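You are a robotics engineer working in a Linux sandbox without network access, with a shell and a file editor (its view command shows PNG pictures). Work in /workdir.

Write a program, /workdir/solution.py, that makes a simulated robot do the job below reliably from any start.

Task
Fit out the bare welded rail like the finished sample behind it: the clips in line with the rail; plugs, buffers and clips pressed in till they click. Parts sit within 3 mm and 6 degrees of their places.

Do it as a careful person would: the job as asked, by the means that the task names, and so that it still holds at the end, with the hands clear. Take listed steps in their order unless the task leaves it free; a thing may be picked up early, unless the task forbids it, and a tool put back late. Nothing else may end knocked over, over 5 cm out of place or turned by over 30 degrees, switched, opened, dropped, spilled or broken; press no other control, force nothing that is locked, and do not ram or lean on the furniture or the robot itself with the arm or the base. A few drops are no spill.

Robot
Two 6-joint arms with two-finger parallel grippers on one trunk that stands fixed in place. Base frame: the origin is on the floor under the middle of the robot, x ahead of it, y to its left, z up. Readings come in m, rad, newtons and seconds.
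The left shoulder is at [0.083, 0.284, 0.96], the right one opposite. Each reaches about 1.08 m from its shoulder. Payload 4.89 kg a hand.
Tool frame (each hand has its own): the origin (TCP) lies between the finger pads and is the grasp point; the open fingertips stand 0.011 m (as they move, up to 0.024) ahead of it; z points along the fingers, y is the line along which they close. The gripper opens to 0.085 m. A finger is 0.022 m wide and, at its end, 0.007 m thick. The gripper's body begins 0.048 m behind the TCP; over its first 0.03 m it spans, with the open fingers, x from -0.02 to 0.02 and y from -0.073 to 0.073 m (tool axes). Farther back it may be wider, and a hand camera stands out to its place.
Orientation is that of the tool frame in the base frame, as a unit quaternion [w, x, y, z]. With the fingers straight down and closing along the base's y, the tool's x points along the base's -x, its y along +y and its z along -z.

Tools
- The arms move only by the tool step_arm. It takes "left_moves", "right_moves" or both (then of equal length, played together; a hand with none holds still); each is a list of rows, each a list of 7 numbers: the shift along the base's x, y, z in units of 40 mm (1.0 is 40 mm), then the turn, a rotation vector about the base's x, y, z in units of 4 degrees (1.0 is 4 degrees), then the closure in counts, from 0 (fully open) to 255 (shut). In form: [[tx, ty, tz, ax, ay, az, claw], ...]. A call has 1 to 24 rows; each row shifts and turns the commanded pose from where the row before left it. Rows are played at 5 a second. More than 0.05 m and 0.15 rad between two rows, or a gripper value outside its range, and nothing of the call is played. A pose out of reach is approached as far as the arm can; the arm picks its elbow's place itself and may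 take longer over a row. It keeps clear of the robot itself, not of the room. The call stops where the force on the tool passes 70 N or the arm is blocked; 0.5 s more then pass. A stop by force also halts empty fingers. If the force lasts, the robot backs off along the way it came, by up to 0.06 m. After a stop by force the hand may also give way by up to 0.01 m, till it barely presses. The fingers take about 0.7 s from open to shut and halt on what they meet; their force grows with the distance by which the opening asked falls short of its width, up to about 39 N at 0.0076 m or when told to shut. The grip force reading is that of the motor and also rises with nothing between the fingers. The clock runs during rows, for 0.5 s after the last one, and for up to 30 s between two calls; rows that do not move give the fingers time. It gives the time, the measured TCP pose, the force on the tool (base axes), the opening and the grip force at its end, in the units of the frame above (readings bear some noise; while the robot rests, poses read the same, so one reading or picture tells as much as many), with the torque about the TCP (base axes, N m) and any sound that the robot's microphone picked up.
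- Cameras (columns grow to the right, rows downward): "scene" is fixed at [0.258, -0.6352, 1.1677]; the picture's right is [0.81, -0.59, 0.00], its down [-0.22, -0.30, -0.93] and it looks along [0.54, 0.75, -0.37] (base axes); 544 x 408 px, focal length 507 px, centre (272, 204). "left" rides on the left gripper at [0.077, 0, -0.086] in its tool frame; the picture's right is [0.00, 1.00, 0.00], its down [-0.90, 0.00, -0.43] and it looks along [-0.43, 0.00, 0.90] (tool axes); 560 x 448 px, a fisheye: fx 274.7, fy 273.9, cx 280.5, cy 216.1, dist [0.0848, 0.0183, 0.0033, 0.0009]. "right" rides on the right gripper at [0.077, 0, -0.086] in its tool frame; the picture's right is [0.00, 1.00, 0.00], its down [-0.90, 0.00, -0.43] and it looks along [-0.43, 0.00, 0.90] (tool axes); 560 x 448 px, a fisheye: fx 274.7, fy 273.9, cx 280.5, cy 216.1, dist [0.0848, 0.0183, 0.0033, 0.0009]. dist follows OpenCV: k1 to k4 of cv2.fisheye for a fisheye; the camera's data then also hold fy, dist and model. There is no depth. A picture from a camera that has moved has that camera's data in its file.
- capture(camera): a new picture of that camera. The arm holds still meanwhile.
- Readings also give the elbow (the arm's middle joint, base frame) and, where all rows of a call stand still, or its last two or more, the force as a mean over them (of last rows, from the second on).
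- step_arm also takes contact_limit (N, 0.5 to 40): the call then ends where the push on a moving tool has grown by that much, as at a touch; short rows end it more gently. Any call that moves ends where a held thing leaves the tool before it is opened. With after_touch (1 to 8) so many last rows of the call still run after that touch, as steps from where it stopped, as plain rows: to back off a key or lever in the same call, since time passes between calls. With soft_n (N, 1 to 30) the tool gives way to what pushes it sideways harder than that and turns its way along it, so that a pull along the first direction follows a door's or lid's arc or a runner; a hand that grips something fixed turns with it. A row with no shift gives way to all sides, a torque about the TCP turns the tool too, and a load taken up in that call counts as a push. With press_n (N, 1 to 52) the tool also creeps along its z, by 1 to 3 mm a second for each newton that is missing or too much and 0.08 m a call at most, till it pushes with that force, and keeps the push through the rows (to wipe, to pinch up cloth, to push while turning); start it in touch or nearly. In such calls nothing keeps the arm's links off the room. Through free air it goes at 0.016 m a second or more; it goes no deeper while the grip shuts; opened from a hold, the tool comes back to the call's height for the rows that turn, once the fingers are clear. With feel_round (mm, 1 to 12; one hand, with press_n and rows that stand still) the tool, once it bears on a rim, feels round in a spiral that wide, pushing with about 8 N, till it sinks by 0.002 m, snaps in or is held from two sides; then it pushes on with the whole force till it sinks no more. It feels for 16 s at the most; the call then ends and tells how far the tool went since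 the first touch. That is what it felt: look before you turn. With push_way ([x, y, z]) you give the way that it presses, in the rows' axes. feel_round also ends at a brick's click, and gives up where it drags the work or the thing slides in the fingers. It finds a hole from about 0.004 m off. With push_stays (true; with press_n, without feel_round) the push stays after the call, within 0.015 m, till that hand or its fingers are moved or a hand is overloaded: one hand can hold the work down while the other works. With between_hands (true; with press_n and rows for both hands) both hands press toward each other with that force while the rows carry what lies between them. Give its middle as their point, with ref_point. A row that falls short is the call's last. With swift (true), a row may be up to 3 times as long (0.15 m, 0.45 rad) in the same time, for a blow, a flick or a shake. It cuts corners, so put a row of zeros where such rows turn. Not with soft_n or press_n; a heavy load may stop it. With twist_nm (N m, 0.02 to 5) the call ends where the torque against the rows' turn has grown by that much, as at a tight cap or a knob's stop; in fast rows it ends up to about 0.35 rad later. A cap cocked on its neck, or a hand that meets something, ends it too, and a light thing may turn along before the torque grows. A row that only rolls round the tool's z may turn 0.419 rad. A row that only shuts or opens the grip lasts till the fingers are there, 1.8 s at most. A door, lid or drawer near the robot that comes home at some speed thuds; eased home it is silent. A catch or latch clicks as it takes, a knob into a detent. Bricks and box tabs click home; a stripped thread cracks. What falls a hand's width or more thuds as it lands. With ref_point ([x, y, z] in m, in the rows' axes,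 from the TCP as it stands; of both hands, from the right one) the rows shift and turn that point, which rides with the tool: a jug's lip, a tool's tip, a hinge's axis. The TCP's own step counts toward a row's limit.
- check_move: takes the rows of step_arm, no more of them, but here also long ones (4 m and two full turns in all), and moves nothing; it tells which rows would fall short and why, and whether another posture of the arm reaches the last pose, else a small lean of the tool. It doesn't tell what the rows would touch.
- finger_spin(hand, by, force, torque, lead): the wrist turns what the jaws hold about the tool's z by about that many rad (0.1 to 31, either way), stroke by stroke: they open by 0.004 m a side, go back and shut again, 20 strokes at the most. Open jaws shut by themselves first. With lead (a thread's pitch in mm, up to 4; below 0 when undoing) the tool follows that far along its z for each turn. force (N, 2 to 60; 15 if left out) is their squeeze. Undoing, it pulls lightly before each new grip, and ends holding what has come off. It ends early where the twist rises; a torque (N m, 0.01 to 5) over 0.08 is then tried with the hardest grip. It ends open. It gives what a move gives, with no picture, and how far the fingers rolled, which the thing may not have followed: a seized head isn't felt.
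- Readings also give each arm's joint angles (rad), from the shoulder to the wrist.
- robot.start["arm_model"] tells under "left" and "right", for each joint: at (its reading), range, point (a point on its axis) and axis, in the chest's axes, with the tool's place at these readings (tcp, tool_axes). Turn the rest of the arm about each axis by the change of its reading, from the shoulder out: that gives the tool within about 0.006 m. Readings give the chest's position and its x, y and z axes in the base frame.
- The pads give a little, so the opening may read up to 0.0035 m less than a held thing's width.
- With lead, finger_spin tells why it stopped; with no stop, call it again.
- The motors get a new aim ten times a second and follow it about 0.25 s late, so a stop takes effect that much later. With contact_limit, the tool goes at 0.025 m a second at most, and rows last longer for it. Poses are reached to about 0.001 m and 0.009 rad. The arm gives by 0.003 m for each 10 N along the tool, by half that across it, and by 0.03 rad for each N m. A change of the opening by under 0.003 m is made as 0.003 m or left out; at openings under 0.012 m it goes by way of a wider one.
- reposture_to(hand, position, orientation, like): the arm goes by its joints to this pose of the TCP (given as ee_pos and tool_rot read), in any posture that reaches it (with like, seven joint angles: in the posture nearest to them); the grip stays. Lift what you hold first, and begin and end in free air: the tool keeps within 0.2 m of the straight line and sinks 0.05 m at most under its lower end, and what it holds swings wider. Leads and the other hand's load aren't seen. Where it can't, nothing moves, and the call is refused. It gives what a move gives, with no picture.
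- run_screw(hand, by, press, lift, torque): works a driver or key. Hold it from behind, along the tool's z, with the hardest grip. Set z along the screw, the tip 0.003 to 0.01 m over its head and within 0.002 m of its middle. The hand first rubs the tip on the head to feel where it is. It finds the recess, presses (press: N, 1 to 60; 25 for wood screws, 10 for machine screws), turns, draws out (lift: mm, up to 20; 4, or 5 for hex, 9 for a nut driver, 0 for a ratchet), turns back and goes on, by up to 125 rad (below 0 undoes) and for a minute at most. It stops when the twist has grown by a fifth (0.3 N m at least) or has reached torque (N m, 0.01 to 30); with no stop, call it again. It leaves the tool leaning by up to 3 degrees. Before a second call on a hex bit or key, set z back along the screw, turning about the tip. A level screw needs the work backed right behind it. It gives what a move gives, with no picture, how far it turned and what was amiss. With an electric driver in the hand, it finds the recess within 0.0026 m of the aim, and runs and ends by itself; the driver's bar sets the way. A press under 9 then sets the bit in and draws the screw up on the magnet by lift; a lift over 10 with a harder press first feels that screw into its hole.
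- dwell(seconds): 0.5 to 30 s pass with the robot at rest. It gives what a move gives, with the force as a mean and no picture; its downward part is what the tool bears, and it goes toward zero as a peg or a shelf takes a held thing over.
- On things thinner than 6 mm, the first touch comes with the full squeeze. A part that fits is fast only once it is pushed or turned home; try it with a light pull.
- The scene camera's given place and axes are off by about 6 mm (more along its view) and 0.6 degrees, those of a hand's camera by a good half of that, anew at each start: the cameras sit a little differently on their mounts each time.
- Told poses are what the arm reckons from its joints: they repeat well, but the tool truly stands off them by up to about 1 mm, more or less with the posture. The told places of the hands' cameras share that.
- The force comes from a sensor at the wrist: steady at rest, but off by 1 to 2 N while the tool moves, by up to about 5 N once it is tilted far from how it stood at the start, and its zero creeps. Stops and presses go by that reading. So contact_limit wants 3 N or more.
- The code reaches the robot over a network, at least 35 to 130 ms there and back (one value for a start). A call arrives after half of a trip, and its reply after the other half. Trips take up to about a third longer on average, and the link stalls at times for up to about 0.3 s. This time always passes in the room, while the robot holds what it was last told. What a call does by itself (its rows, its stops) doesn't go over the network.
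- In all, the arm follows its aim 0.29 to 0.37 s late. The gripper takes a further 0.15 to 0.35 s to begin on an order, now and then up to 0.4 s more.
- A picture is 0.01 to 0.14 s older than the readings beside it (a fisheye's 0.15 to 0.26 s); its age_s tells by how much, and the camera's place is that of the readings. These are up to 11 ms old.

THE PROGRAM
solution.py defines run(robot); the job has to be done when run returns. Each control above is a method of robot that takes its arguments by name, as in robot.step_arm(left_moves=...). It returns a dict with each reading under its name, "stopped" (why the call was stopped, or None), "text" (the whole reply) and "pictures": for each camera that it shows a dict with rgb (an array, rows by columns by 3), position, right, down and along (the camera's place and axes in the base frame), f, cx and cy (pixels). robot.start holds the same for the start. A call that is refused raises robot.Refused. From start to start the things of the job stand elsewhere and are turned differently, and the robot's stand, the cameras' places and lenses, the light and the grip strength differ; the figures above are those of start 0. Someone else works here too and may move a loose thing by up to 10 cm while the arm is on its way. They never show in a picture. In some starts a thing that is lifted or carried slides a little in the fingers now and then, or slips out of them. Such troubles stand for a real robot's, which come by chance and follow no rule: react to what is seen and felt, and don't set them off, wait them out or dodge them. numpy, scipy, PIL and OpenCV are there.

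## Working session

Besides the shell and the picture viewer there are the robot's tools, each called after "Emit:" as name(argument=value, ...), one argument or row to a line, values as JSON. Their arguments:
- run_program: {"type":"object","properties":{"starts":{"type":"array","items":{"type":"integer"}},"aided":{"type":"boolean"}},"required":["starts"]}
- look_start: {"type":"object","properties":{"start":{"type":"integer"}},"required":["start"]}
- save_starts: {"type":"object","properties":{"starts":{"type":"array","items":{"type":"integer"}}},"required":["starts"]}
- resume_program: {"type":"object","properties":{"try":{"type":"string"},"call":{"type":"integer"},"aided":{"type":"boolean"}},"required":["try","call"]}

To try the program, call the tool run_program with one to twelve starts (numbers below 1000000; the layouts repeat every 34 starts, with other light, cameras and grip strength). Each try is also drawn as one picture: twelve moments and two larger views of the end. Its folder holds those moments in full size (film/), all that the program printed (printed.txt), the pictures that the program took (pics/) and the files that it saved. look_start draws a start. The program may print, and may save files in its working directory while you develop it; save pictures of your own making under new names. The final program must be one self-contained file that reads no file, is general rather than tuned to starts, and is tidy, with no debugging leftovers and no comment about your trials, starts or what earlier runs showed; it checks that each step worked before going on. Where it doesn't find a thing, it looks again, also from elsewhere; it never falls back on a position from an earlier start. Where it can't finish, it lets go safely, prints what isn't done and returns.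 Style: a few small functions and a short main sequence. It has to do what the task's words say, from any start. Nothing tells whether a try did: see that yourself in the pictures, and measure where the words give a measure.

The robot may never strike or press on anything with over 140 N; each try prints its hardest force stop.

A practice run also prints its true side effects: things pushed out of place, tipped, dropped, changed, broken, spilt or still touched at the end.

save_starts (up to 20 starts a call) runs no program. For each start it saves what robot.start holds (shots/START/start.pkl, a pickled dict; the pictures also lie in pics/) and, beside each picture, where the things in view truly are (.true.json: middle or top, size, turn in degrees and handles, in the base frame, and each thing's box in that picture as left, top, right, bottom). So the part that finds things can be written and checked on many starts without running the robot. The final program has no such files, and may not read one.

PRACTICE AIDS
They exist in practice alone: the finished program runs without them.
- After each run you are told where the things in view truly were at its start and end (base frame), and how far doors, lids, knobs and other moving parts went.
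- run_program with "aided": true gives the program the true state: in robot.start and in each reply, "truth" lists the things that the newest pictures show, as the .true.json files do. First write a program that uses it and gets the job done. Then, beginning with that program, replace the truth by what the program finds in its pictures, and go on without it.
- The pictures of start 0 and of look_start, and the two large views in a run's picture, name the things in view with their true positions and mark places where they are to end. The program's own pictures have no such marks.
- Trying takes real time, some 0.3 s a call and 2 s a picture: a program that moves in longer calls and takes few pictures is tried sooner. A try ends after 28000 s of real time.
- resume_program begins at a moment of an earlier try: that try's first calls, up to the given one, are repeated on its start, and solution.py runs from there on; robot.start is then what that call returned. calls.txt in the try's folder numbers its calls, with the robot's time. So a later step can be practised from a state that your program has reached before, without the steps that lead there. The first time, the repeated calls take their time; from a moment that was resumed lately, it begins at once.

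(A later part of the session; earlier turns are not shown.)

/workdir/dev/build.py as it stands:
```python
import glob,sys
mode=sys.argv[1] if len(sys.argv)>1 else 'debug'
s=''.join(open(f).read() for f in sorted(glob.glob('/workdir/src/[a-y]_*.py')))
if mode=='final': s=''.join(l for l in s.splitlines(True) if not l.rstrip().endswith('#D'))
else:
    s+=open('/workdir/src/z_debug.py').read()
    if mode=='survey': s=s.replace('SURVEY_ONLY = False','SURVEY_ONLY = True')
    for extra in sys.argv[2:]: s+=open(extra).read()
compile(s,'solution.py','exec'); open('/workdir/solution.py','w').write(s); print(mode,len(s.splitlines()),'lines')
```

```bash
cd /workdir; cat src/e_plan.py src/f_job.py src/z_debug.py
```

```text
# ---------------------------------------------------------------- planning

LEANS = np.array([0, 12, -12, 24, -24, 37, -37, 45, -45, 53, -53]) * DEG
SLACK = 10 * MM      # how much wider than a part the fingers stand before and after holding it


@dataclass
class Move:
    """One way to take a part and bring it to a seat or, with no seat, to a free spot."""
    cost: float
    arm: Arm
    pick: np.ndarray
    width: float
    hold: np.ndarray             # the part's pose in the tool frame
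    goal: np.ndarray = None      # the part's pose at the end
    seat: Seat = None
    short: float = 0.0           # how far above the goal the fingers have to stop


def cheapest(moves):
    return min((move for move in moves if move and move.cost < np.inf), key=lambda move: move.cost, default=None)


def pinch(spot, depth, width, azimuth, lean):
    """Tool pose with the pads centred on a spot and their lowest corner some depth below it."""
    way, slope = -1 if lean < 0 else 1, np.tan(abs(lean)) + 1e-9
    middle = (min(depth / slope, 0.022 / np.cos(lean) - depth * slope) - depth * slope) / 2
    corner = spot - depth * UP - way * middle * heading(azimuth)
    return tool_pose(corner, azimuth, lean) @ frame([-way * 0.011, 0, -fingertip(width)])


def hover(pose, rise=0.07):
    """A pose above a working pose from which the camera sees the work past the fingertips."""
    return frame(rise * (UP - (pose[2, 0] > 0) * pose[:3, 2] * [1, 1, 0])) @ pose


def strain(arm, pose, opening, terrain):
    """How awkward it is to work at a pose; infinite if it is out of reach or something is in the way."""
    joints = arm.joints(pose) if pose[2, 2] < -np.cos(54 * DEG) else None
    if joints is None or arm.joints(frame(0.08 * UP) @ pose) is None:
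        return np.inf
    points = apply(pose, hand_points(round(opening, 3)))
    if terrain.clearance(points, terrain.tight) < 0.5 * MM or terrain.clearance(arm.links(joints)[1], terrain.wide) < 0.07:
        return np.inf
    cramped = terrain.clearance(points, terrain.roomy) < 0.5 * MM
    failures = sum(apart(pose, old) < 0.04 and np.abs(pose - old)[:3, :3].max() < 0.3 for old in arm.failed_at)
    return (cramped + 2 * failures + (1 + pose[2, 2]) + 3 * max(0, 0.9 - joints[2])
            + 0.03 * joints[5] ** 2 + 3 * max(0, abs(joints[5]) - 2.7) + max(0, -0.4 - joints[3]))


def picks(arm, kind, pose, ground, terrain):
    """The best way to take a part for each distinct way of holding it."""
    upright, best = abs(pose[2, 2]) > 0.9, {}
    floor = pose[2, 3] if pose[2, 2] > 0.9 else ground
    axes = (0,) if upright and kind.symmetry != 2 else (0, 1, 2)
    for variant, axis, lean in product(equal_poses(kind, pose), axes, LEANS):
        for way in (1, -1) if axis == 2 else (1,):
            if abs(variant[2, axis]) > 0.1 or not upright and min(abs(variant[2, :2])) > 0.1 or axis == 1 and kind is not CLIP:
                continue
            width = kind.high[axis] - kind.low[axis]
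            spot = apply(variant, (kind.middle[2] if axis == 2 else kind.grip) * UP)
            tool = pinch(spot, spot[2] - floor - 2 * MM, width, bearing(way * variant[:3, axis]) - np.pi / 2, lean)
            cost = strain(arm, tool, width + SLACK, terrain) + 1.5 * (axis > 0)
            cost += 0.1 * np.abs(tool - arm.pose())[:3, :3].max()
            hold = np.linalg.inv(tool) @ variant
            key = tuple((hold[:3, :3] * 50 + 0.3).round().ravel())
            best[key] = cheapest([best.get(key), Move(cost, arm, tool, width, hold)])
    return [move for move in best.values() if move]


def deliveries(move, kind, goal, terrain, seat=None):
    """The move, completed by each way of bringing the held part to a goal."""
    for variant in equal_poses(kind, goal):
        tool = variant @ np.linalg.inv(move.hold)
        if abs(tool[2, 1]) < 0.1 and tool[2, 2] < -0.5:
            points = apply(tool, np.vstack([hand_points(round(move.width + gap_, 3)) for gap_ in (0, SLACK)]))
            short = max(0, 1.5 * MM - terrain.clearance(points, terrain.tight))
            if short < (min(-kind.low[2] - 5 * MM, 25 * MM) if seat else 1 * MM):
                cost = strain(move.arm, frame(short * UP) @ tool, move.width + SLACK, terrain) + 60 * short
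                yield replace(move, cost=move.cost + cost, goal=variant, seat=seat, short=short)


def direct_move(bench, moves, seats, terrain):
    """The best of these ways to take a part, carried on to one of the seats."""
    return cheapest(done for move in moves for seat in seats
                    for done in deliveries(move, seat.kind, bench.seat_pose(seat), terrain, seat))


def free_spots(bench, terrain):
    """Places on the table before the rail with room round them, the handiest first."""
    spots = box(range(640, 900, 30), range(-390, 400, 30), [TABLE / MM])
    rings = lathe((25, 0), (50, 0))
    spots = spots[[bench.on_table(spot + rings) for spot in spots] & (terrain.height(spots, terrain.wide) < TABLE + MM)]
    return spots[np.argsort(np.linalg.norm((spots - [0.76, 0, TABLE]) * [1, 0.5, 1], axis=1))]


def indirect_move(bench, arms, kind, moves, seats, terrain):
    """The best way to set a part down so that one of the arms can then take it to a seat."""
    rests = [turn(np.array([*angles, 0]) * DEG) for angles in kind.rests if max(angles) < 180]
    found = []
    for spot in free_spots(bench, terrain)[::2]:
        for rest, yaw in product(rests[:2], range(0, 360, 30)):
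            if rest[2, 2] > 0.9 and yaw >= (90 if kind.symmetry else 1):
                continue
            pose = resting(kind, frame(spot) @ turn(yaw * DEG * UP) @ rest, TABLE)
            first = cheapest(done for move in moves for done in deliveries(move, kind, pose, terrain))
            then = first and direct_move(bench, [m for arm in arms for m in picks(arm, kind, pose, TABLE, terrain)], seats, terrain)
            if then:
                found.append(replace(first, cost=first.cost + then.cost + 3 * (rest is not rests[0])))
        if len(found) > 8:
            break
    return cheapest(found)


def plan(bench, arms, part, seats, indirect):
    """The best move that gets a part to one of these seats, or a step nearer to one."""
    terrain = Terrain(bench.known(but=part))
    ground = terrain.height(part.middle()[None], terrain.tight)[0]
    ground = ground if ground < part.middle()[2] else TABLE
    moves = [move for arm in arms for move in picks(arm, part.kind, part.pose, ground, terrain)]
    best = direct_move(bench, moves, seats, terrain)
    return best or indirect and moves and indirect_move(bench, arms, part.kind, moves, seats, terrain) or None


def press_pose(arms, kind, seat_pose, terrain):
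    """Arm and tool pose that put the shut fingertips on the top of a seated part."""
    options = []
    for arm, variant, lean in product(arms, equal_poses(kind, seat_pose), LEANS):
        tool = pinch(apply(variant, kind.high[2] * UP), 0, 0, bearing(variant[:3, 1]), lean)
        options.append((strain(arm, tool, 0, terrain) + 0.3 * np.abs(tool - arm.pose()).max(), arm, tool))
    cost, arm, tool = min(options, key=lambda option: option[0])
    if cost == np.inf:
        raise Trouble(f'no room to press the {kind.name}')
    return arm, tool


def viewpoint(arms, target, terrain, slant=0.0, distance=0.27):
    """Arm and tool pose that show a target from about this slant; not one that was used before."""
    options = []
    for arm, azimuth, lean in product(arms, np.arange(-180, 180, 30) * DEG, np.arange(-48, 49, 12) * DEG):
        sight = heading(azimuth) * np.sin(lean + 12 * DEG) - UP * np.cos(lean + 12 * DEG)
        tool = tool_pose(target - distance * sight, azimuth, lean) @ frame(-CAMERA_PLACE)
        if terrain.clearance(apply(tool, hand_points(OPEN)), terrain.wide) > 0.02:
            options.append((strain(arm, tool, OPEN, terrain) + 2 * abs(abs(lean + 12 * DEG) - slant), arm, tool))
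    cost, arm, tool = min(options, key=lambda option: option[0], default=(np.inf, None, None))
    return (arm, tool) if cost < np.inf else viewpoint(arms, target, terrain, slant, distance + 0.1)


# ---------------------------------------------------------------- the job

PECKS = sorted(([i * 1.4 + j % 2 * 0.7, j * 1.2] for i in range(-3, 4) for j in range(-2, 3)),
               key=lambda p: np.hypot(p[0], 1.6 * p[1]))[:17]


class Job:
    def __init__(self, robot):
        self.robot, self.bench = robot, Bench()
        readings = dict(robot.start)
        self.arms = [Arm(robot, name, readings) for name in ('left', 'right')]
        self.searches = 0

    def go(self, arm, pose, load=np.empty((0, 3))):
        """Move one arm, with the other one out of its way."""
        terrain = Terrain(self.bench.known())
        for other in self.arms:
            if other is not arm:
                self.park(other)
        while terrain.clearance(apply(pose, hand_points(round(arm.opening(), 3))), terrain.tight) < 0:
            pose = frame(0.015 * UP) @ pose
        arm.travel(pose, terrain, load)

    def park(self, arm):
        home = tool_pose([0.5, 0.5 * arm.side, 1.05], 0, 0)
        if apart(arm.pose(), home) > 0.02:
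            arm.travel(home, Terrain(self.bench.known()))

    def look(self, target, slant=0.0):
        """Look at a place, from somewhere new each time."""
        arm, pose = viewpoint(self.arms, target, Terrain(self.bench.known()), slant)
        arm.failed_at.append(pose)
        self.go(arm, pose)
        view = arm.view()
        self.bench.observe(view)
        return view

    def survey(self):
        """Look over the whole table with both hands, and calibrate their cameras on the way."""
        far, near = [], []
        for arm in self.arms:
            shots = []
            arm.grip(OPEN)
            for x, z, lean in ((0.68, 1.06, 40 * DEG), (0.70, 1.00, 12 * DEG)):
                self.go(arm, tool_pose([x, 0.18 * arm.side, z], 0, lean))
                shots.append(arm.shot())
            brightest = np.max([self.robot.start['pictures'][arm.name]['rgb']] + [shot[0]['rgb'] for shot in shots], 0)
            arm.mount = calibrate(View(dict(shots[0][0], rgb=brightest), *shots[0][1:], np.eye(4)), OPEN)
            far.append(View(*shots[0], arm.mount))
            near.append(View(*shots[1], arm.mount))
        self.bench.views = far + near
        for view in self.bench.views:
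            self.bench.observe(view)

    def search(self):
        """Look at the next of some places all over the table."""
        places = [(0.95, 0.2), (0.95, -0.2), (0.75, 0), (0.75, 0.35), (0.75, -0.35), (1.05, 0), (1.0, 0.4), (1.0, -0.4)]
        if self.searches >= 3 * len(places):
            raise Stuck('the search found nothing more')
        self.searches += 1
        self.look(np.array([*places[(self.searches - 1) % len(places)], TABLE]))

    def find_rail(self):
        """Have the rail placed by its holes."""
        while not self.bench.one(RAIL):
            self.search()
        wanted = len(HOLES) - sum(seat.filled and seat.hole is not None for seat in self.bench.seats)
        for _ in range(4):
            view = self.look(self.bench.one(RAIL).pose[:3, 3], 25 * DEG)
            if self.bench.one(RAIL) and len(self.bench.sight_rail(view)) >= wanted - 1:
                return
        raise Trouble('the holes of the rail are not to be seen')

    def read_seats(self):
        """The seats, with the kind of part that the sample has in each."""
        views = self.bench.views
        for _ in range(4):
            kinds = next(filter(None, (read_sample(view, self.bench.one(STAND)) for view in views)), None)
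            if kinds:
                seats = [Seat(PLUG, mouth) for mouth in MOUTHS] + [Seat(k, HOLES[i] * X, i) for i, k in enumerate(kinds)]
                self.bench.seats = sorted(seats, key=lambda seat: PARTS.index(seat.kind))
                return
            views = [self.look(apply(self.bench.one(STAND).pose, 0.045 * UP), 55 * DEG)]
        raise Stuck('the sample cannot be read')

    def take(self, part, move, seats):
        """Look closely at a part, plan again by what that shows, and pick it up."""
        for _ in range(4):
            arm, planned = move.arm, move.pick
            arm.claw = claw_for(move.width + SLACK)
            self.go(arm, hover(planned))
            view = arm.view()
            self.bench.observe(view)
            if part not in self.bench.things or not self.bench.refit(view, part):
                self.bench.things = [thing for thing in self.bench.things if thing is not part]
                raise Trouble(f'the {part.kind.name} is no longer where it was')
            note('hover', part=part, arm=arm)  #D
            move = plan(self.bench, self.arms, part, seats, True)
            if not move:
                raise Trouble(f'no way to take the {part.kind.name}')
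            if move.arm is arm and np.abs(move.pick - planned).max() < 0.35 and apart(move.pick, planned) < 0.02:
                break
        else:
            arm.failed_at.append(planned)
            raise Trouble(f'the {part.kind.name} looks different each time')
        note('move', move=move)  #D
        arm.claw = claw_for(move.width + SLACK)
        self.go(arm, frame(0.025 * UP) @ move.pick)
        self.bench.things.remove(part)
        down = arm.follow([move.pick], 0.005, contact_limit=12) or gap(arm.pose(), move.pick)[0][2] > -2 * MM
        if down:
            arm.settle(move.pick)
            move.hold = np.linalg.inv(arm.pose()) @ move.pick @ move.hold
            move.hold[1, 3] = (np.linalg.inv(move.pick) @ move.pick @ move.hold)[1, 3] * (abs(move.hold[1, 2]) > 0.5)
            arm.grip(0)
        note('gripped', arm=arm, move=move)  #D
        if not down or abs(arm.opening() - move.width + MM) > 3 * MM:
            arm.failed_at.append(move.pick)
            raise Trouble(f'missed the {part.kind.name}')
        arm.shift(0.02 * UP, 2)
        self.check_hold(move)
        return move

    def check_hold(self, move):
        if move.arm.opening() < move.width - 6 * MM:
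            raise Trouble('the part has slipped out of the fingers')

    def let_go(self, move):
        move.arm.grip(move.width + SLACK)
        move.arm.shift((0, 0, 0), 2)
        move.arm.shift(0.04 * UP, 3)

    def set_down(self, move, kind):
        arm, tool = move.arm, frame((move.short + 0.5 * MM) * UP) @ move.goal @ np.linalg.inv(move.hold)
        self.go(arm, frame(0.02 * UP) @ tool, apply(move.hold, kind.points))
        self.check_hold(move)
        arm.follow([tool], 0.004, contact_limit=5)
        self.let_go(move)
        self.bench.things.append(Thing(kind, move.goal))

    def insert(self, move):
        """Carry the held part to its seat, feel it into the hole and press it home if the grip allows."""
        arm, seat, stem = move.arm, move.seat, -move.seat.kind.low[2]
        load = apply(move.hold, seat.kind.points)
        on_rail = np.linalg.inv(self.bench.one(RAIL).pose) @ move.goal @ np.linalg.inv(move.hold)
        self.go(arm, hover(frame(stem * UP) @ self.bench.one(RAIL).pose @ on_rail, 0.055), load)
        self.check_hold(move)
        seen = self.bench.sight_rail(arm.view())
        note('sighted', arm=arm, seen=seen, bench=self.bench, move=move)  #D
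        seated = self.bench.one(RAIL).pose @ on_rail
        self.go(arm, frame((stem + 0.012) * UP) @ seated, load)
        stop = max(move.short, 0.5 * MM if seat.kind is BUSH else 2.5 * MM)
        if not self.peck(arm, seated, stem, stop):
            raise Trouble(f'the {seat.kind.name} does not go into its hole')
        self.check_hold(move)
        seat.filled = True
        seat.done = seat.kind is BUSH or move.short < 0.5 * MM and self.press(arm)
        self.let_go(move)

    def peck(self, arm, seated, stem, stop):
        """Lower the stem at points round the aim till it sinks in."""
        side = seated[:3, 1]
        for along, across in PECKS:
            aim = frame((along * np.cross(side, UP) + across * side) * MM) @ seated
            arm.follow([frame((stem + 3.5 * MM) * UP) @ aim], 0.01, rest=1)
            arm.settle(frame((stem + 3.5 * MM) * UP) @ aim)
            arm.shift(-(stem + 3.5 * MM - stop) * UP, int((stem + 6 * MM - stop) / (3 * MM)), contact_limit=8)
            height = arm.pose()[2, 3] - seated[2, 3]
            note('peck', arm=arm, at=(along, across), depth=stem - height, aim=aim)  #D
            if height < stem - 3.8 * MM:
                return True
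            arm.shift(max(0, stem + 3.5 * MM - height) * UP)
        return False

    def press(self, arm):
        """Push straight down, harder step by step, till a click is heard; then ease off."""
        clicks, rest = arm.clicks, arm.force()
        for _ in range(16):
            load = arm.force() - rest
            if arm.clicks > clicks or load[2] > 52 or not arm.shift(load * [0.25, 0.25, 0] * MM - 4 * MM * UP, 2):
                break
        note('pressed', arm=arm, load=arm.force() - rest, click=arm.clicks > clicks)  #D
        for _ in range(5):
            load = arm.force() - rest
            if load[2] > 7:
                arm.shift(0.45 * MM * load, 2)
        return arm.clicks > clicks

    def press_home(self, seat):
        """Press a part that stands in its hole with the shut fingertips."""
        arm, tool = press_pose(self.arms, seat.kind, self.bench.seat_pose(seat), Terrain(self.bench.known(but=seat)))
        seat.tries += 1
        arm.claw = claw_for(0)
        self.go(arm, frame(0.018 * UP) @ tool)
        arm.settle(frame(0.018 * UP) @ tool)
        touched = not arm.shift(-0.027 * UP, 9, contact_limit=6)
        note('touch', arm=arm, height=arm.pose()[2, 3] - tool[2, 3], tool=tool)  #D
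        seat.filled = touched
        seat.done = touched and self.press(arm)
        arm.shift(0.04 * UP, 3)

    def step(self):
        """Do the next thing that can be done; False when all seats are done."""
        todo = [seat for seat in self.bench.seats if not seat.done and seat.tries < 3]
        for seat in todo:
            if seat.filled:
                self.press_home(seat)
                return True
        for kind, indirect in product(PARTS, (False, True)):
            seats = [seat for seat in todo if seat.kind is kind]
            moves = [(plan(self.bench, self.arms, part, seats, indirect), part) for part in self.bench.all(kind) if seats]
            move, part = min((m for m in moves if m[0]), key=lambda m: m[0].cost, default=(None, None))
            if move:
                move = self.take(part, move, seats)
                self.insert(move) if move.seat else self.set_down(move, kind)
                return True
        if todo:
            self.search()
        return bool(todo)

    def recover(self):
        for arm in self.arms:
            if arm.pose()[2, 3] < 0.95:
                arm.grip(min(OPEN, arm.opening() + SLACK))
                arm.shift(0.05 * UP, 3)
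                self.look(arm.pose()[:3, 3] * [1, 1, 0] + TABLE * UP)


def run(robot):
    job = Job(robot)
    job.survey()
    job.find_rail()
    job.read_seats()
    note('surveyed', bench=job.bench)  #D
    if SURVEY_ONLY: return  #D
    for _ in range(30):
        try:
            if not job.step():
                break
        except Trouble as trouble:
            print('Trouble:', trouble)
            job.recover()
    for arm in job.arms:
        job.park(arm)
    print('not done:', [seat.kind.name for seat in job.bench.seats if not seat.done])


import pickle, time, traceback
SURVEY_ONLY = False
_LOG, _STATE = [], dict(truth=None, read=None, calls=0, t0=time.process_time())
_NAME = {'plug': 'tube plug', 'bush': 'collar bush', 'buffer': 'rubber buffer', 'clip': 'cable clip', 'rail': 'welded rail'}
np.set_printoptions(suppress=True, precision=1, linewidth=200)


def _err(kind, pose):
    c = [k for k in _STATE['truth'] or [] if k['name'] == _NAME.get(kind.name, kind.name)]
    if not c:
        return ''
    m = apply(pose, kind.middle)
    k = min(c, key=lambda k: np.linalg.norm(m - k['centre']))
    return f"err {(m - k['centre']) * 1000} true yaw {k['yaw']} tilt {k['tilt']}"


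def _al(p):
    return f"az {np.degrees(bearing(p[:3, 1])) - 90:.0f} lean {np.degrees(np.arcsin(-p[2, 0])):.0f}"


def note(tag, **k):
    r, a = _STATE['read'], k.get('arm')
    s = ''
    if tag == 'hover':
        p = k['part']; s = f"{p.kind.name} {p.middle() * 1000} tilt {np.degrees(np.arccos(p.pose[2, 2])):.0f} x {np.degrees(bearing(p.pose[:3, 0])):.0f} {_err(p.kind, p.pose)}"
    elif tag == 'move':
        m = k['move']; s = f"{m.arm.name} cost {m.cost:.1f} pick {_al(m.pick)} -> {m.seat and m.seat.place * 1000} {m.goal[:2, 3] * 1000} {_al(m.goal @ np.linalg.inv(m.hold))} short {m.short * 1000:.1f}"
    elif tag == 'gripped':
        s = f"w {a.opening() * 1000:.1f} off {gap(k['move'].pick, a.pose())[0] * 1000} f {a.force()}"
    elif tag == 'sighted':
        p = k['bench'].one(RAIL).pose; s = f"{sorted(k['seen'])} {p[:3, 3] * 1000} {np.degrees(bearing(p[:3, 0])):.1f} {_err(RAIL, p)}"
    elif tag == 'peck':
        s = f"{np.array(k['at'])} depth {k['depth'] * 1000:.1f} off {gap(k['aim'], a.pose())[0][:2] * 1000} f {a.force()} tq {np.array(r[a.name + '_ft_torque']) * 100}"
    elif tag == 'pressed':
        s = f"{k['load']} click {k['click']}"
    elif tag == 'touch':
        s = f"{a.name} {_al(k['tool'])} height {k['height'] * 1000:.1f}"
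    elif tag == 'surveyed':
        b = k['bench']; s = ' '.join(t.kind.name for t in b.things) + ' | ' + ' '.join(f"{x.kind.name}{x.hole}" for x in b.seats)
    else:
        s = ' '.join(f'{n}={v}' for n, v in k.items() if n != 'arm')
    _LOG.append(dict(cam=None, tag=tag, text=s, move=k.get('move') and dict(hold=k['move'].hold.copy(), width=k['move'].width, kind=k['move'].seat and k['move'].seat.kind.name)))
    print(f"[{_STATE['calls']} {r['time']:.0f}s] {tag} {s}")


class _Proxy:
    def __init__(self, robot):
        self.robot, self.start = robot, robot.start
        _STATE['read'] = {k: v for k, v in robot.start.items() if k not in ('pictures', 'arm_model')}
        for h in ('left', 'right'):
            if h in robot.start.get('pictures', {}):
                _LOG.append(dict(cam=h, tag='start', pic=robot.start['pictures'][h], truth=robot.start.get('truth'), read=_STATE['read']))

    def step_arm(self, **k):
        r = self.robot.step_arm(**k); _STATE['calls'] += 1
        _STATE['read'] = {n: v for n, v in r.items() if n != 'pictures'}
        if r['stopped'] and 'contact_limit' not in k or r.get('heard') not in (None, 'snap'):
            print(f"[{_STATE['calls']} {r['time']:.0f}s] STOP/HEARD {r['stopped']} {r.get('heard')}")
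        return r

    def capture(self, camera):
        r = self.robot.capture(camera=camera); _STATE['calls'] += 1; _STATE['truth'] = r.get('truth')
        _LOG.append(dict(cam=camera, tag=str(_STATE['calls']), pic=r['pictures'][camera], truth=r.get('truth'), read=_STATE['read']))
        return r


_run = run


def run(robot):
    try:
        _run(_Proxy(robot))
    except Exception:
        print(traceback.format_exc()[-900:])
    finally:
        pickle.dump(_LOG, open('log.pkl', 'wb'))
        print(f"END t={_STATE['read']['time']:.0f} cpu={time.process_time() - _STATE['t0']:.0f}")
```

View /workdir/start0/pics/000_scene.png

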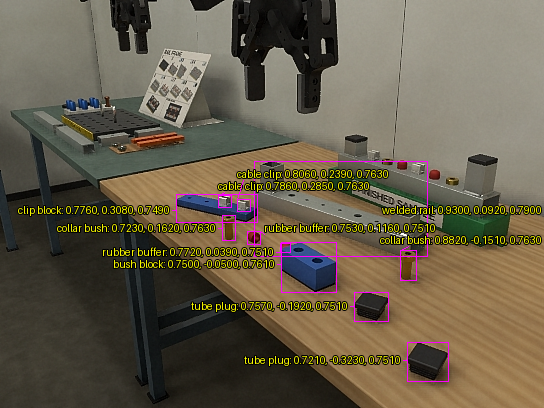

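```bash
cd /workdir; cat dev/lib.py; cat dev/t3.py; cat dev/data.py; cat tr.py; python3 dev/build.py survey
```

```text
import sys,glob,pickle,time,json
for f in sorted(glob.glob('/workdir/src/[a-y]_*.py')): exec(compile(open(f).read(),f,'exec'))
import data
from mont import mont
np.set_printoptions(suppress=True,precision=2,linewidth=170)
def toolof(r,h):
    q=r[h+'_tool_rot']; return frame(r[h+'_ee_pos'],Rotation.from_quat([*q[1:],q[0]]).as_matrix())
def viewof(l,mount=np.eye(4)):
    h=l['cam']; return View(l['pic'],toolof(l['read'],h),l['read'][h+'_grip_width'],mount)
def startview(s,h,mount=np.eye(4)):
    d=pickle.load(open(f'/workdir/shots/{s}/start.pkl','rb')); return View(d['pictures'][h],toolof(d,h),d[h+'_grip_width'],mount)
def mvec(m): return np.r_[m[:3,3]*1000,Rotation.from_matrix(m[:3,:3]).as_rotvec()*1000]
def calib(L,h):
    L=[l for l in L if l['cam']==h and l['read'][h+'_grip_width']>.08]
    l=dict(L[0]); l['pic']=dict(l['pic'],rgb=np.max([k['pic']['rgb'] for k in L],0)); return calibrate(viewof(l),.085)
NAME={'plug':'tube plug','bush':'collar bush','buffer':'rubber buffer','clip':'cable clip','rail':'welded rail'}
def match(t,T):
    n=NAME.get(t.kind.name,t.kind.name); c=[k for k in T if k['name']==n]
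    if not c: return None,None
    k=min(c,key=lambda k:np.linalg.norm(np.array(k['centre'])-t.middle())); return k,(t.middle()-k['centre'])*1000
def tilt(t): return np.degrees(np.arccos(np.clip(t.pose[2,2],-1,1)))
def yawof(t):
    a=t.pose[:3,0] if abs(t.pose[2,0])<.5 and not(t.kind is BUFFER) else t.pose[:3,2]; return np.degrees(bearing(a))
def draw(v,things,k=1):
    im=cv2.resize(v.rgb[...,::-1].astype(np.uint8),None,fx=k,fy=k,interpolation=cv2.INTER_CUBIC)
    for t in things:
        for s in t.solids():
            if np.ptp(s,axis=0).max()>.06 and len(s)==8:
                for a in range(8):
                    for b in range(a):
                        if bin(a^b).count('1')==1: cv2.polylines(im,[((v.project(np.linspace(s[a],s[b],12))+.5)*k-.5).round().astype(np.int32)],False,(0,255,255),1)
            else: cv2.polylines(im,[cv2.convexHull((((v.project(s)+.5)*k-.5)*16).round().astype(np.int32))],True,(0,255,0),1,cv2.LINE_AA,4)
    return im
def report(b,T):
    out=[]
    for t in b.things:
        k,e=match(t,T)
        if k is None: out.append(f"{t.kind.name} {t.pose[:3,3]} {yawof(t):.0f}"); continue
        per={'plug':90,'bush':1e-9,'buffer':360,'rail':360}.get(t.kind.name,180); dy=(yawof(t)-k['yaw']+per/2)%per-per/2
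        out.append(f"{t.kind.name} {np.linalg.norm(e):.1f}"+(f" y{dy:.0f}" if abs(dy)>4 else '')+(f" T{tilt(t):.0f}/{k['tilt']}" if abs(tilt(t)-k['tilt'])>15 else ''))
    return '; '.join(out)
from lib import *
ims=[]; TT={s:T for s,d,T in data.starts()}
for s in (17,31,14,29,30,8):
    L=data.log(s); M={h:calib([l for l in L if l['cam']==h][:4],h) for h in('left','right')}
    b=Bench(); t=time.time()
    for l in L[:2]: b.observe(viewof(l,M[l['cam']]))
    print(s,round(time.time()-t,1),report(b,TT[s]))
    ims.append(draw(viewof(L[0],M['left']),b.things,2)[100:700,:840])
mont(ims,2,'../v/a.png')
import pickle,json,glob
def starts():
    for s in range(34):
        d=pickle.load(open(f'/workdir/shots/{s}/start.pkl','rb')); T={}
        for c in ['scene','left','right']:
            for t in json.load(open(f'/workdir/shots/{s}/pics/000_{c}.true.json'))['things']: T[(t['name'],tuple(t['centre']))]=t
        yield s,d,list(T.values())
def log(s,run='008'): return pickle.load(open(f'/workdir/runs/{run}_start{s}/log.pkl','rb'))
import json,glob,sys,pickle
def truth(s):
    out={}
    for c in ['scene','left','right']:
        d=json.load(open(f'shots/{s}/pics/000_{c}.true.json'))
        for t in d['things']:
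            out[(t['name'],tuple(t['centre']))]=t
    return sorted(out.values(),key=lambda t:t['name'])
if __name__=='__main__':
    for s in map(int,sys.argv[1:]):
        d=pickle.load(open(f'shots/{s}/start.pkl','rb'))
        print('---',s, d['left_ee_pos'],d['right_ee_pos'],d['chest position'])
        for t in truth(s):
            print('  ',t['name'],t['centre'],t['size'],t['yaw'],t['tilt'],t['foot_top_z'], {k:v for k,v in t.items() if k not in('name','centre','size','yaw','tilt','foot_top_z','box')} or '')
survey 1188 lines
```

Emit:
run_program(
  starts=[0,1,2,3,4,5,6,7,8,9,10,11],
  aided=true,
)

```text
start 0: the program ran to its end; ended at 43 s after 15 calls; force stops 0; side effects: none; picture: runs/009_start0/film.png
truly, at the start (base frame, m): welded rail middle [0.93, 0.092, 0.79], turned 101.0 degrees; collar bush middle [0.882, -0.151, 0.763], turned -55.0 degrees; collar bush middle [0.723, 0.162, 0.763], turned -54.0 degrees; tube plug middle [0.721, -0.323, 0.751], turned -160.0 degrees; rubber buffer middle [0.772, 0.039, 0.751], turned -125.0 degrees; cable clip middle [0.786, 0.285, 0.763], turned -66.0 degrees; tube plug middle [0.757, -0.192, 0.751], turned 114.0 degrees; rubber buffer middle [0.753, 0.116, 0.751], turned 93.0 degrees; cable clip middle [0.806, 0.239, 0.763], turned -66.0 degrees; clip block middle [0.776, 0.308, 0.749], turned -66.0 degrees; bush block middle [0.75, -0.05, 0.761], turned -90.0 degrees
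truly, at the end (base frame, m): welded rail middle [0.93, 0.092, 0.79], turned 101.0 degrees; collar bush middle [0.882, -0.151, 0.763], turned -55.0 degrees; collar bush middle [0.723, 0.162, 0.763], turned -54.0 degrees; tube plug middle [0.721, -0.323, 0.751], turned -160.0 degrees; rubber buffer middle [0.772, 0.039, 0.751], turned -125.0 degrees; cable clip middle [0.786, 0.285, 0.763], turned -66.0 degrees; tube plug middle [0.757, -0.192, 0.751], turned 114.0 degrees; rubber buffer middle [0.753, 0.116, 0.751], turned 93.0 degrees; cable clip middle [0.806, 0.239, 0.763], turned -66.0 degrees; clip block middle [0.776, 0.308, 0.749], turned -66.0 degrees; bush block middle [0.75, -0.05, 0.761], turned -90.0 degrees
[15 43s] surveyed stand rail clip block bush block clip clip buffer buffer bush bush plug plug | plugNone plugNone clip0 clip3 buffer2 buffer4 bush1 bush5
END t=43 cpu=22

start 1: the program ran to its end; ended at 63 s after 16 calls; force stops 0; side effects: none; picture: runs/009_start1/film.png
truly, at the start (base frame, m): welded rail middle [0.897, -0.008, 0.79], turned 89.0 degrees; collar bush middle [0.817, 0.03, 0.763], turned -179.0 degrees; collar bush middle [0.694, -0.042, 0.763], turned 163.0 degrees; tube plug middle [0.627, 0.06, 0.751], turned 58.0 degrees; rubber buffer middle [0.827, 0.11, 0.751], turned 43.0 degrees; cable clip middle [0.7, 0.125, 0.763], turned -90.0 degrees; tube plug middle [0.768, -0.139, 0.751], turned 173.0 degrees; rubber buffer middle [0.767, 0.254, 0.751], turned -19.0 degrees; cable clip middle [0.7, 0.075, 0.763], turned -90.0 degrees; bush block middle [0.7, -0.15, 0.761], turned -90.0 degrees; clip block middle [0.7, 0.15, 0.749], turned -90.0 degrees
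truly, at the end (base frame, m): welded rail middle [0.897, -0.008, 0.79], turned 89.0 degrees; collar bush middle [0.817, 0.03, 0.763], turned -179.0 degrees; collar bush middle [0.694, -0.042, 0.763], turned 163.0 degrees; tube plug middle [0.627, 0.06, 0.751], turned 58.0 degrees; rubber buffer middle [0.827, 0.11, 0.751], turned 43.0 degrees; cable clip middle [0.7, 0.125, 0.763], turned -90.0 degrees; tube plug middle [0.768, -0.139, 0.751], turned 173.0 degrees; rubber buffer middle [0.767, 0.254, 0.751], turned -19.0 degrees; cable clip middle [0.7, 0.075, 0.763], turned -90.0 degrees; bush block middle [0.7, -0.15, 0.761], turned -90.0 degrees; clip block middle [0.7, 0.15, 0.749], turned -90.0 degrees
[16 63s] surveyed stand rail bush block plug clip buffer buffer bush bush clip block clip plug plug | plugNone plugNone clip0 clip3 buffer2 buffer4 bush1 bush5
END t=63 cpu=39

start 2: the program ran to its end; ended at 42 s after 15 calls; force stops 0; side effects: none; picture: runs/009_start2/film.png
truly, at the start (base frame, m): welded rail middle [0.87, 0.035, 0.79], turned -95.0 degrees; collar bush middle [0.7, -0.356, 0.763], turned 127.0 degrees; collar bush middle [0.634, -0.279, 0.763], turned -34.0 degrees; tube plug middle [0.767, 0.026, 0.751], turned -81.0 degrees; rubber buffer middle [0.708, 0.04, 0.751], turned -152.0 degrees; cable clip middle [0.767, 0.255, 0.763], turned -93.0 degrees; tube plug middle [0.657, -0.195, 0.751], turned -13.0 degrees; rubber buffer middle [0.769, -0.116, 0.751], turned -65.0 degrees; cable clip middle [0.765, 0.205, 0.763], turned -93.0 degrees; bush block middle [0.7, -0.1, 0.761], turned -90.0 degrees; clip block middle [0.769, 0.28, 0.749], turned -93.0 degrees
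truly, at the end (base frame, m): welded rail middle [0.87, 0.035, 0.79], turned -95.0 degrees; collar bush middle [0.7, -0.356, 0.763], turned 127.0 degrees; collar bush middle [0.634, -0.279, 0.763], turned -34.0 degrees; tube plug middle [0.767, 0.026, 0.751], turned -81.0 degrees; rubber buffer middle [0.708, 0.04, 0.751], turned -152.0 degrees; cable clip middle [0.767, 0.255, 0.763], turned -93.0 degrees; tube plug middle [0.657, -0.195, 0.751], turned -13.0 degrees; rubber buffer middle [0.769, -0.116, 0.751], turned -65.0 degrees; cable clip middle [0.765, 0.205, 0.763], turned -93.0 degrees; clip block middle [0.769, 0.28, 0.749], turned -93.0 degrees; bush block middle [0.7, -0.1, 0.761], turned -90.0 degrees
[15 42s] surveyed stand rail bush block clip block plug clip clip buffer buffer bush plug bush | plugNone plugNone clip0 clip3 buffer2 buffer4 bush1 bush5
END t=42 cpu=23

start 3: the program ran to its end; ended at 51 s after 14 calls; force stops 0; side effects: none; picture: runs/009_start3/film.png
truly, at the start (base frame, m): welded rail middle [0.985, -0.022, 0.79], turned -97.0 degrees; collar bush middle [0.738, -0.024, 0.763], turned -43.0 degrees; collar bush middle [0.863, -0.033, 0.763], turned 21.0 degrees; tube plug middle [0.864, -0.217, 0.751], turned 63.0 degrees; rubber buffer middle [0.863, 0.257, 0.751], turned 137.0 degrees; cable clip middle [0.761, 0.147, 0.763], turned -81.0 degrees; tube plug middle [0.735, -0.352, 0.751], turned -174.0 degrees; rubber buffer middle [0.886, 0.079, 0.751], turned 130.0 degrees; cable clip middle [0.806, 0.009, 0.749], turned -67.0 degrees; bush block middle [0.8, -0.15, 0.761], turned -90.0 degrees; clip block middle [0.757, 0.172, 0.749], turned -81.0 degrees
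truly, at the end (base frame, m): welded rail middle [0.985, -0.022, 0.79], turned -97.0 degrees; collar bush middle [0.738, -0.024, 0.763], turned -43.0 degrees; collar bush middle [0.863, -0.033, 0.763], turned 21.0 degrees; tube plug middle [0.864, -0.217, 0.751], turned 63.0 degrees; rubber buffer middle [0.863, 0.257, 0.751], turned 137.0 degrees; cable clip middle [0.761, 0.147, 0.763], turned -81.0 degrees; tube plug middle [0.735, -0.352, 0.751], turned -174.0 degrees; rubber buffer middle [0.886, 0.079, 0.751], turned 130.0 degrees; cable clip middle [0.806, 0.009, 0.749], turned -67.0 degrees; bush block middle [0.8, -0.15, 0.761], turned -90.0 degrees; clip block middle [0.757, 0.172, 0.749], turned -81.0 degrees
[14 51s] surveyed stand rail clip block bush block plug plug plug clip clip buffer buffer bush bush plug | plugNone plugNone clip0 clip3 buffer2 buffer4 bush1 bush5
END t=51 cpu=38

start 4: the program ran to its end; ended at 49 s after 15 calls; force stops 0; side effects: none; picture: runs/009_start4/film.png
truly, at the start (base frame, m): welded rail middle [0.855, 0.011, 0.79], turned -91.0 degrees; collar bush middle [0.706, 0.231, 0.763], turned -42.0 degrees; collar bush middle [0.705, 0.178, 0.763], turned -145.0 degrees; tube plug middle [0.746, -0.176, 0.751], turned 23.0 degrees; rubber buffer middle [0.708, 0.41, 0.751], turned 38.0 degrees; cable clip middle [0.817, 0.303, 0.763], turned -75.0 degrees; tube plug middle [0.643, -0.168, 0.751], turned 172.0 degrees; rubber buffer middle [0.626, -0.073, 0.751], turned 74.0 degrees; cable clip middle [0.767, 0.196, 0.749], turned 63.0 degrees; bush block middle [0.7, -0.05, 0.761], turned -90.0 degrees; clip block middle [0.811, 0.327, 0.749], turned -75.0 degrees
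truly, at the end (base frame, m): welded rail middle [0.855, 0.011, 0.79], turned -91.0 degrees; collar bush middle [0.706, 0.231, 0.763], turned -42.0 degrees; collar bush middle [0.705, 0.178, 0.763], turned -145.0 degrees; tube plug middle [0.746, -0.176, 0.751], turned 23.0 degrees; rubber buffer middle [0.708, 0.41, 0.751], turned 38.0 degrees; cable clip middle [0.817, 0.303, 0.763], turned -75.0 degrees; tube plug middle [0.643, -0.168, 0.751], turned 172.0 degrees; rubber buffer middle [0.626, -0.073, 0.751], turned 74.0 degrees; cable clip middle [0.767, 0.196, 0.749], turned 63.0 degrees; clip block middle [0.811, 0.327, 0.749], turned -75.0 degrees; bush block middle [0.7, -0.05, 0.761], turned -90.0 degrees
[15 48s] surveyed stand rail bush block clip block clip clip buffer bush bush plug plug buffer | plugNone plugNone clip0 clip3 buffer2 buffer4 bush1 bush5
END t=48 cpu=26

start 5: the program ran to its end; ended at 42 s after 15 calls; force stops 0; side effects: none; picture: runs/009_start5/film.png
truly, at the start (base frame, m): welded rail middle [0.887, 0.055, 0.79], turned -90.0 degrees; collar bush middle [0.657, 0.079, 0.763], turned 123.0 degrees; collar bush middle [0.754, 0.008, 0.763], turned -89.0 degrees; tube plug middle [0.639, -0.242, 0.751], turned 14.0 degrees; rubber buffer middle [0.807, 0.036, 0.751], turned -128.0 degrees; cable clip middle [0.713, 0.249, 0.763], turned -108.0 degrees; tube plug middle [0.774, -0.146, 0.751], turned -69.0 degrees; rubber buffer middle [0.625, -0.079, 0.751], turned 46.0 degrees; cable clip middle [0.722, 0.126, 0.749], turned -59.0 degrees; clip block middle [0.72, 0.273, 0.749], turned -108.0 degrees; bush block middle [0.7, -0.05, 0.761], turned -90.0 degrees
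truly, at the end (base frame, m): welded rail middle [0.887, 0.055, 0.79], turned -90.0 degrees; collar bush middle [0.657, 0.079, 0.763], turned 123.0 degrees; collar bush middle [0.754, 0.008, 0.763], turned -89.0 degrees; tube plug middle [0.639, -0.242, 0.751], turned 14.0 degrees; rubber buffer middle [0.807, 0.036, 0.751], turned -128.0 degrees; cable clip middle [0.713, 0.249, 0.763], turned -108.0 degrees; tube plug middle [0.774, -0.146, 0.751], turned -69.0 degrees; rubber buffer middle [0.625, -0.079, 0.751], turned 46.0 degrees; cable clip middle [0.722, 0.126, 0.749], turned -59.0 degrees; clip block middle [0.72, 0.273, 0.749], turned -108.0 degrees; bush block middle [0.7, -0.05, 0.761], turned -90.0 degrees
[15 42s] surveyed stand rail bush block clip block plug clip clip buffer bush buffer bush plug | plugNone plugNone clip0 clip3 buffer2 buffer4 bush1 bush5
END t=42 cpu=26

start 6: the program ran to its end; ended at 46 s after 14 calls; force stops 0; side effects: none; picture: runs/009_start6/film.png
truly, at the start (base frame, m): welded rail middle [0.901, -0.019, 0.79], turned 86.0 degrees; collar bush middle [0.62, -0.138, 0.763], turned -117.0 degrees; collar bush middle [0.662, -0.25, 0.763], turned 30.0 degrees; tube plug middle [0.902, -0.278, 0.751], turned 154.0 degrees; rubber buffer middle [0.638, 0.268, 0.751], turned -34.0 degrees; cable clip middle [0.742, 0.166, 0.763], turned -101.0 degrees; tube plug middle [0.76, -0.331, 0.751], turned 0.0 degrees; rubber buffer middle [0.818, 0.016, 0.751], turned -46.0 degrees; cable clip middle [0.692, -0.031, 0.749], turned 56.0 degrees; clip block middle [0.747, 0.19, 0.749], turned -101.0 degrees; bush block middle [0.7, -0.15, 0.761], turned -90.0 degrees
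truly, at the end (base frame, m): welded rail middle [0.901, -0.019, 0.79], turned 86.0 degrees; collar bush middle [0.62, -0.138, 0.763], turned -117.0 degrees; collar bush middle [0.662, -0.25, 0.763], turned 30.0 degrees; tube plug middle [0.902, -0.278, 0.751], turned 154.0 degrees; rubber buffer middle [0.638, 0.268, 0.751], turned -34.0 degrees; cable clip middle [0.742, 0.166, 0.763], turned -101.0 degrees; tube plug middle [0.76, -0.331, 0.751], turned 0.0 degrees; rubber buffer middle [0.818, 0.016, 0.751], turned -46.0 degrees; cable clip middle [0.692, -0.031, 0.749], turned 56.0 degrees; clip block middle [0.747, 0.19, 0.749], turned -101.0 degrees; bush block middle [0.7, -0.15, 0.761], turned -90.0 degrees
[14 46s] surveyed stand rail clip block bush block clip clip buffer plug buffer bush plug bush | plugNone plugNone clip0 clip3 buffer2 buffer4 bush1 bush5
END t=46 cpu=24

start 7: the program ran to its end; ended at 46 s after 14 calls; force stops 0; side effects: none; picture: runs/009_start7/film.png
truly, at the start (base frame, m): welded rail middle [0.993, -0.063, 0.79], turned 103.0 degrees; collar bush middle [0.793, -0.06, 0.763], turned -81.0 degrees; collar bush middle [0.72, 0.019, 0.763], turned 124.0 degrees; tube plug middle [0.793, -0.356, 0.751], turned -110.0 degrees; rubber buffer middle [0.916, 0.201, 0.751], turned -66.0 degrees; cable clip middle [0.862, 0.051, 0.749], turned 65.0 degrees; tube plug middle [0.749, -0.25, 0.751], turned -31.0 degrees; rubber buffer middle [0.861, 0.291, 0.751], turned -79.0 degrees; cable clip middle [0.805, -0.003, 0.749], turned 109.0 degrees; bush block middle [0.8, -0.15, 0.761], turned -90.0 degrees; clip block middle [0.8, 0.15, 0.749], turned -90.0 degrees
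truly, at the end (base frame, m): welded rail middle [0.993, -0.063, 0.79], turned 103.0 degrees; collar bush middle [0.793, -0.06, 0.763], turned -81.0 degrees; collar bush middle [0.72, 0.019, 0.763], turned 124.0 degrees; tube plug middle [0.793, -0.356, 0.751], turned -110.0 degrees; rubber buffer middle [0.916, 0.201, 0.751], turned -66.0 degrees; cable clip middle [0.862, 0.051, 0.749], turned 65.0 degrees; tube plug middle [0.749, -0.25, 0.751], turned -31.0 degrees; rubber buffer middle [0.861, 0.291, 0.751], turned -79.0 degrees; cable clip middle [0.805, -0.003, 0.749], turned 109.0 degrees; bush block middle [0.8, -0.15, 0.761], turned -90.0 degrees; clip block middle [0.8, 0.15, 0.749], turned -90.0 degrees
[14 46s] surveyed stand rail clip block bush block plug clip clip buffer bush bush plug plug plug plug buffer | plugNone plugNone clip0 clip3 buffer2 buffer4 bush1 bush5
END t=46 cpu=31

start 8: the program ran to its end; ended at 49 s after 15 calls; force stops 0; side effects: none; picture: runs/009_start8/film.png
truly, at the start (base frame, m): welded rail middle [0.89, 0.087, 0.79], turned -86.0 degrees; collar bush middle [0.626, 0.01, 0.763], turned -151.0 degrees; collar bush middle [0.74, -0.177, 0.763], turned 133.0 degrees; tube plug middle [0.785, 0.122, 0.751], turned 1.0 degrees; rubber buffer middle [0.784, 0.393, 0.751], turned -42.0 degrees; cable clip middle [0.691, 0.275, 0.763], turned -106.0 degrees; tube plug middle [0.879, -0.213, 0.751], turned -118.0 degrees; rubber buffer middle [0.61, 0.304, 0.751], turned -36.0 degrees; cable clip middle [0.79, 0.07, 0.749], turned -70.0 degrees; clip block middle [0.698, 0.299, 0.749], turned -106.0 degrees; bush block middle [0.7, 0.0, 0.761], turned -90.0 degrees
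truly, at the end (base frame, m): welded rail middle [0.89, 0.087, 0.79], turned -86.0 degrees; collar bush middle [0.626, 0.01, 0.763], turned -151.0 degrees; collar bush middle [0.74, -0.177, 0.763], turned 133.0 degrees; tube plug middle [0.785, 0.122, 0.751], turned 1.0 degrees; rubber buffer middle [0.784, 0.393, 0.751], turned -42.0 degrees; cable clip middle [0.691, 0.275, 0.763], turned -106.0 degrees; tube plug middle [0.879, -0.213, 0.751], turned -118.0 degrees; rubber buffer middle [0.61, 0.304, 0.751], turned -36.0 degrees; cable clip middle [0.79, 0.07, 0.749], turned -70.0 degrees; bush block middle [0.7, 0.0, 0.761], turned -90.0 degrees; clip block middle [0.698, 0.299, 0.749], turned -106.0 degrees
[15 49s] surveyed stand rail bush block plug clip buffer bush plug clip block clip buffer bush | plugNone plugNone clip0 clip3 buffer2 buffer4 bush1 bush5
END t=49 cpu=23

start 9: the program ran to its end; ended at 46 s after 15 calls; force stops 0; side effects: none; picture: runs/009_start9/film.png
truly, at the start (base frame, m): welded rail middle [0.954, -0.036, 0.79], turned 89.0 degrees; collar bush middle [0.807, 0.043, 0.763], turned 1.0 degrees; collar bush middle [0.8, -0.203, 0.763], turned 160.0 degrees; tube plug middle [0.955, -0.334, 0.751], turned 37.0 degrees; rubber buffer middle [0.827, 0.116, 0.751], turned -32.0 degrees; cable clip middle [0.717, 0.178, 0.763], turned -67.0 degrees; tube plug middle [0.71, -0.245, 0.751], turned 38.0 degrees; rubber buffer middle [0.779, -0.009, 0.751], turned -51.0 degrees; cable clip middle [0.855, -0.019, 0.749], turned -107.0 degrees; clip block middle [0.708, 0.201, 0.749], turned -67.0 degrees; bush block middle [0.75, -0.1, 0.761], turned -90.0 degrees
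truly, at the end (base frame, m): welded rail middle [0.954, -0.036, 0.79], turned 89.0 degrees; collar bush middle [0.807, 0.043, 0.763], turned 1.0 degrees; collar bush middle [0.8, -0.203, 0.763], turned 160.0 degrees; tube plug middle [0.955, -0.334, 0.751], turned 37.0 degrees; rubber buffer middle [0.827, 0.116, 0.751], turned -32.0 degrees; cable clip middle [0.717, 0.178, 0.763], turned -67.0 degrees; tube plug middle [0.71, -0.245, 0.751], turned 38.0 degrees; rubber buffer middle [0.779, -0.009, 0.751], turned -51.0 degrees; cable clip middle [0.855, -0.019, 0.749], turned -107.0 degrees; bush block middle [0.75, -0.1, 0.761], turned -90.0 degrees; clip block middle [0.708, 0.201, 0.749], turned -67.0 degrees
[15 46s] surveyed stand rail bush block clip clip buffer buffer bush bush plug clip block | plugNone plugNone clip0 clip3 buffer2 buffer4 bush1 bush5
END t=46 cpu=24

start 10: the program ran to its end; ended at 41 s after 14 calls; force stops 0; side effects: none; picture: runs/009_start10/film.png
truly, at the start (base frame, m): welded rail middle [0.868, -0.113, 0.79], turned 77.0 degrees; collar bush middle [0.748, -0.081, 0.763], turned 174.0 degrees; collar bush middle [0.66, -0.38, 0.763], turned 103.0 degrees; tube plug middle [0.727, -0.321, 0.751], turned 68.0 degrees; rubber buffer middle [0.649, 0.145, 0.751], turned -23.0 degrees; cable clip middle [0.802, 0.134, 0.749], turned 21.0 degrees; tube plug middle [0.684, -0.25, 0.751], turned -60.0 degrees; rubber buffer middle [0.7, -0.035, 0.751], turned -8.0 degrees; cable clip middle [0.714, 0.009, 0.749], turned 95.0 degrees; clip block middle [0.7, 0.15, 0.749], turned -90.0 degrees; bush block middle [0.7, -0.15, 0.761], turned -90.0 degrees
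truly, at the end (base frame, m): welded rail middle [0.868, -0.113, 0.79], turned 77.0 degrees; collar bush middle [0.748, -0.081, 0.763], turned 174.0 degrees; collar bush middle [0.66, -0.38, 0.763], turned 103.0 degrees; tube plug middle [0.727, -0.321, 0.751], turned 68.0 degrees; rubber buffer middle [0.649, 0.145, 0.751], turned -23.0 degrees; cable clip middle [0.802, 0.134, 0.749], turned 21.0 degrees; tube plug middle [0.684, -0.25, 0.751], turned -60.0 degrees; rubber buffer middle [0.7, -0.035, 0.751], turned -8.0 degrees; cable clip middle [0.714, 0.009, 0.749], turned 95.0 degrees; bush block middle [0.7, -0.15, 0.761], turned -90.0 degrees; clip block middle [0.7, 0.15, 0.749], turned -90.0 degrees
[14 41s] surveyed stand rail bush block clip clip buffer bush clip block plug buffer plug bush clip | plugNone plugNone clip0 clip3 buffer2 buffer4 bush1 bush5
END t=41 cpu=23

start 11: the program ran to its end; ended at 49 s after 15 calls; force stops 0; side effects: none; picture: runs/009_start11/film.png
truly, at the start (base frame, m): welded rail middle [0.852, 0.011, 0.79], turned -91.0 degrees; collar bush middle [0.938, 0.108, 0.763], turned 27.0 degrees; collar bush middle [0.769, -0.13, 0.763], turned -132.0 degrees; tube plug middle [0.766, -0.228, 0.751], turned 73.0 degrees; rubber buffer middle [0.775, 0.221, 0.751], turned -5.0 degrees; cable clip middle [0.678, 0.159, 0.763], turned -86.0 degrees; tube plug middle [0.747, -0.413, 0.751], turned 90.0 degrees; rubber buffer middle [0.783, -0.026, 0.751], turned 159.0 degrees; cable clip middle [0.759, 0.164, 0.749], turned 109.0 degrees; bush block middle [0.7, -0.1, 0.761], turned -90.0 degrees; clip block middle [0.676, 0.184, 0.749], turned -86.0 degrees
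truly, at the end (base frame, m): welded rail middle [0.852, 0.011, 0.79], turned -91.0 degrees; collar bush middle [0.938, 0.108, 0.763], turned 27.0 degrees; collar bush middle [0.769, -0.13, 0.763], turned -132.0 degrees; tube plug middle [0.766, -0.228, 0.751], turned 73.0 degrees; rubber buffer middle [0.775, 0.221, 0.751], turned -5.0 degrees; cable clip middle [0.678, 0.159, 0.763], turned -86.0 degrees; tube plug middle [0.747, -0.413, 0.751], turned 90.0 degrees; rubber buffer middle [0.783, -0.026, 0.751], turned 159.0 degrees; cable clip middle [0.759, 0.164, 0.749], turned 109.0 degrees; bush block middle [0.7, -0.1, 0.761], turned -90.0 degrees; clip block middle [0.676, 0.184, 0.749], turned -86.0 degrees
[15 49s] surveyed stand rail bush block plug clip buffer buffer bush bush plug clip block clip plug | plugNone plugNone clip0 clip3 buffer2 buffer4 bush1 bush5
END t=49 cpu=24
```

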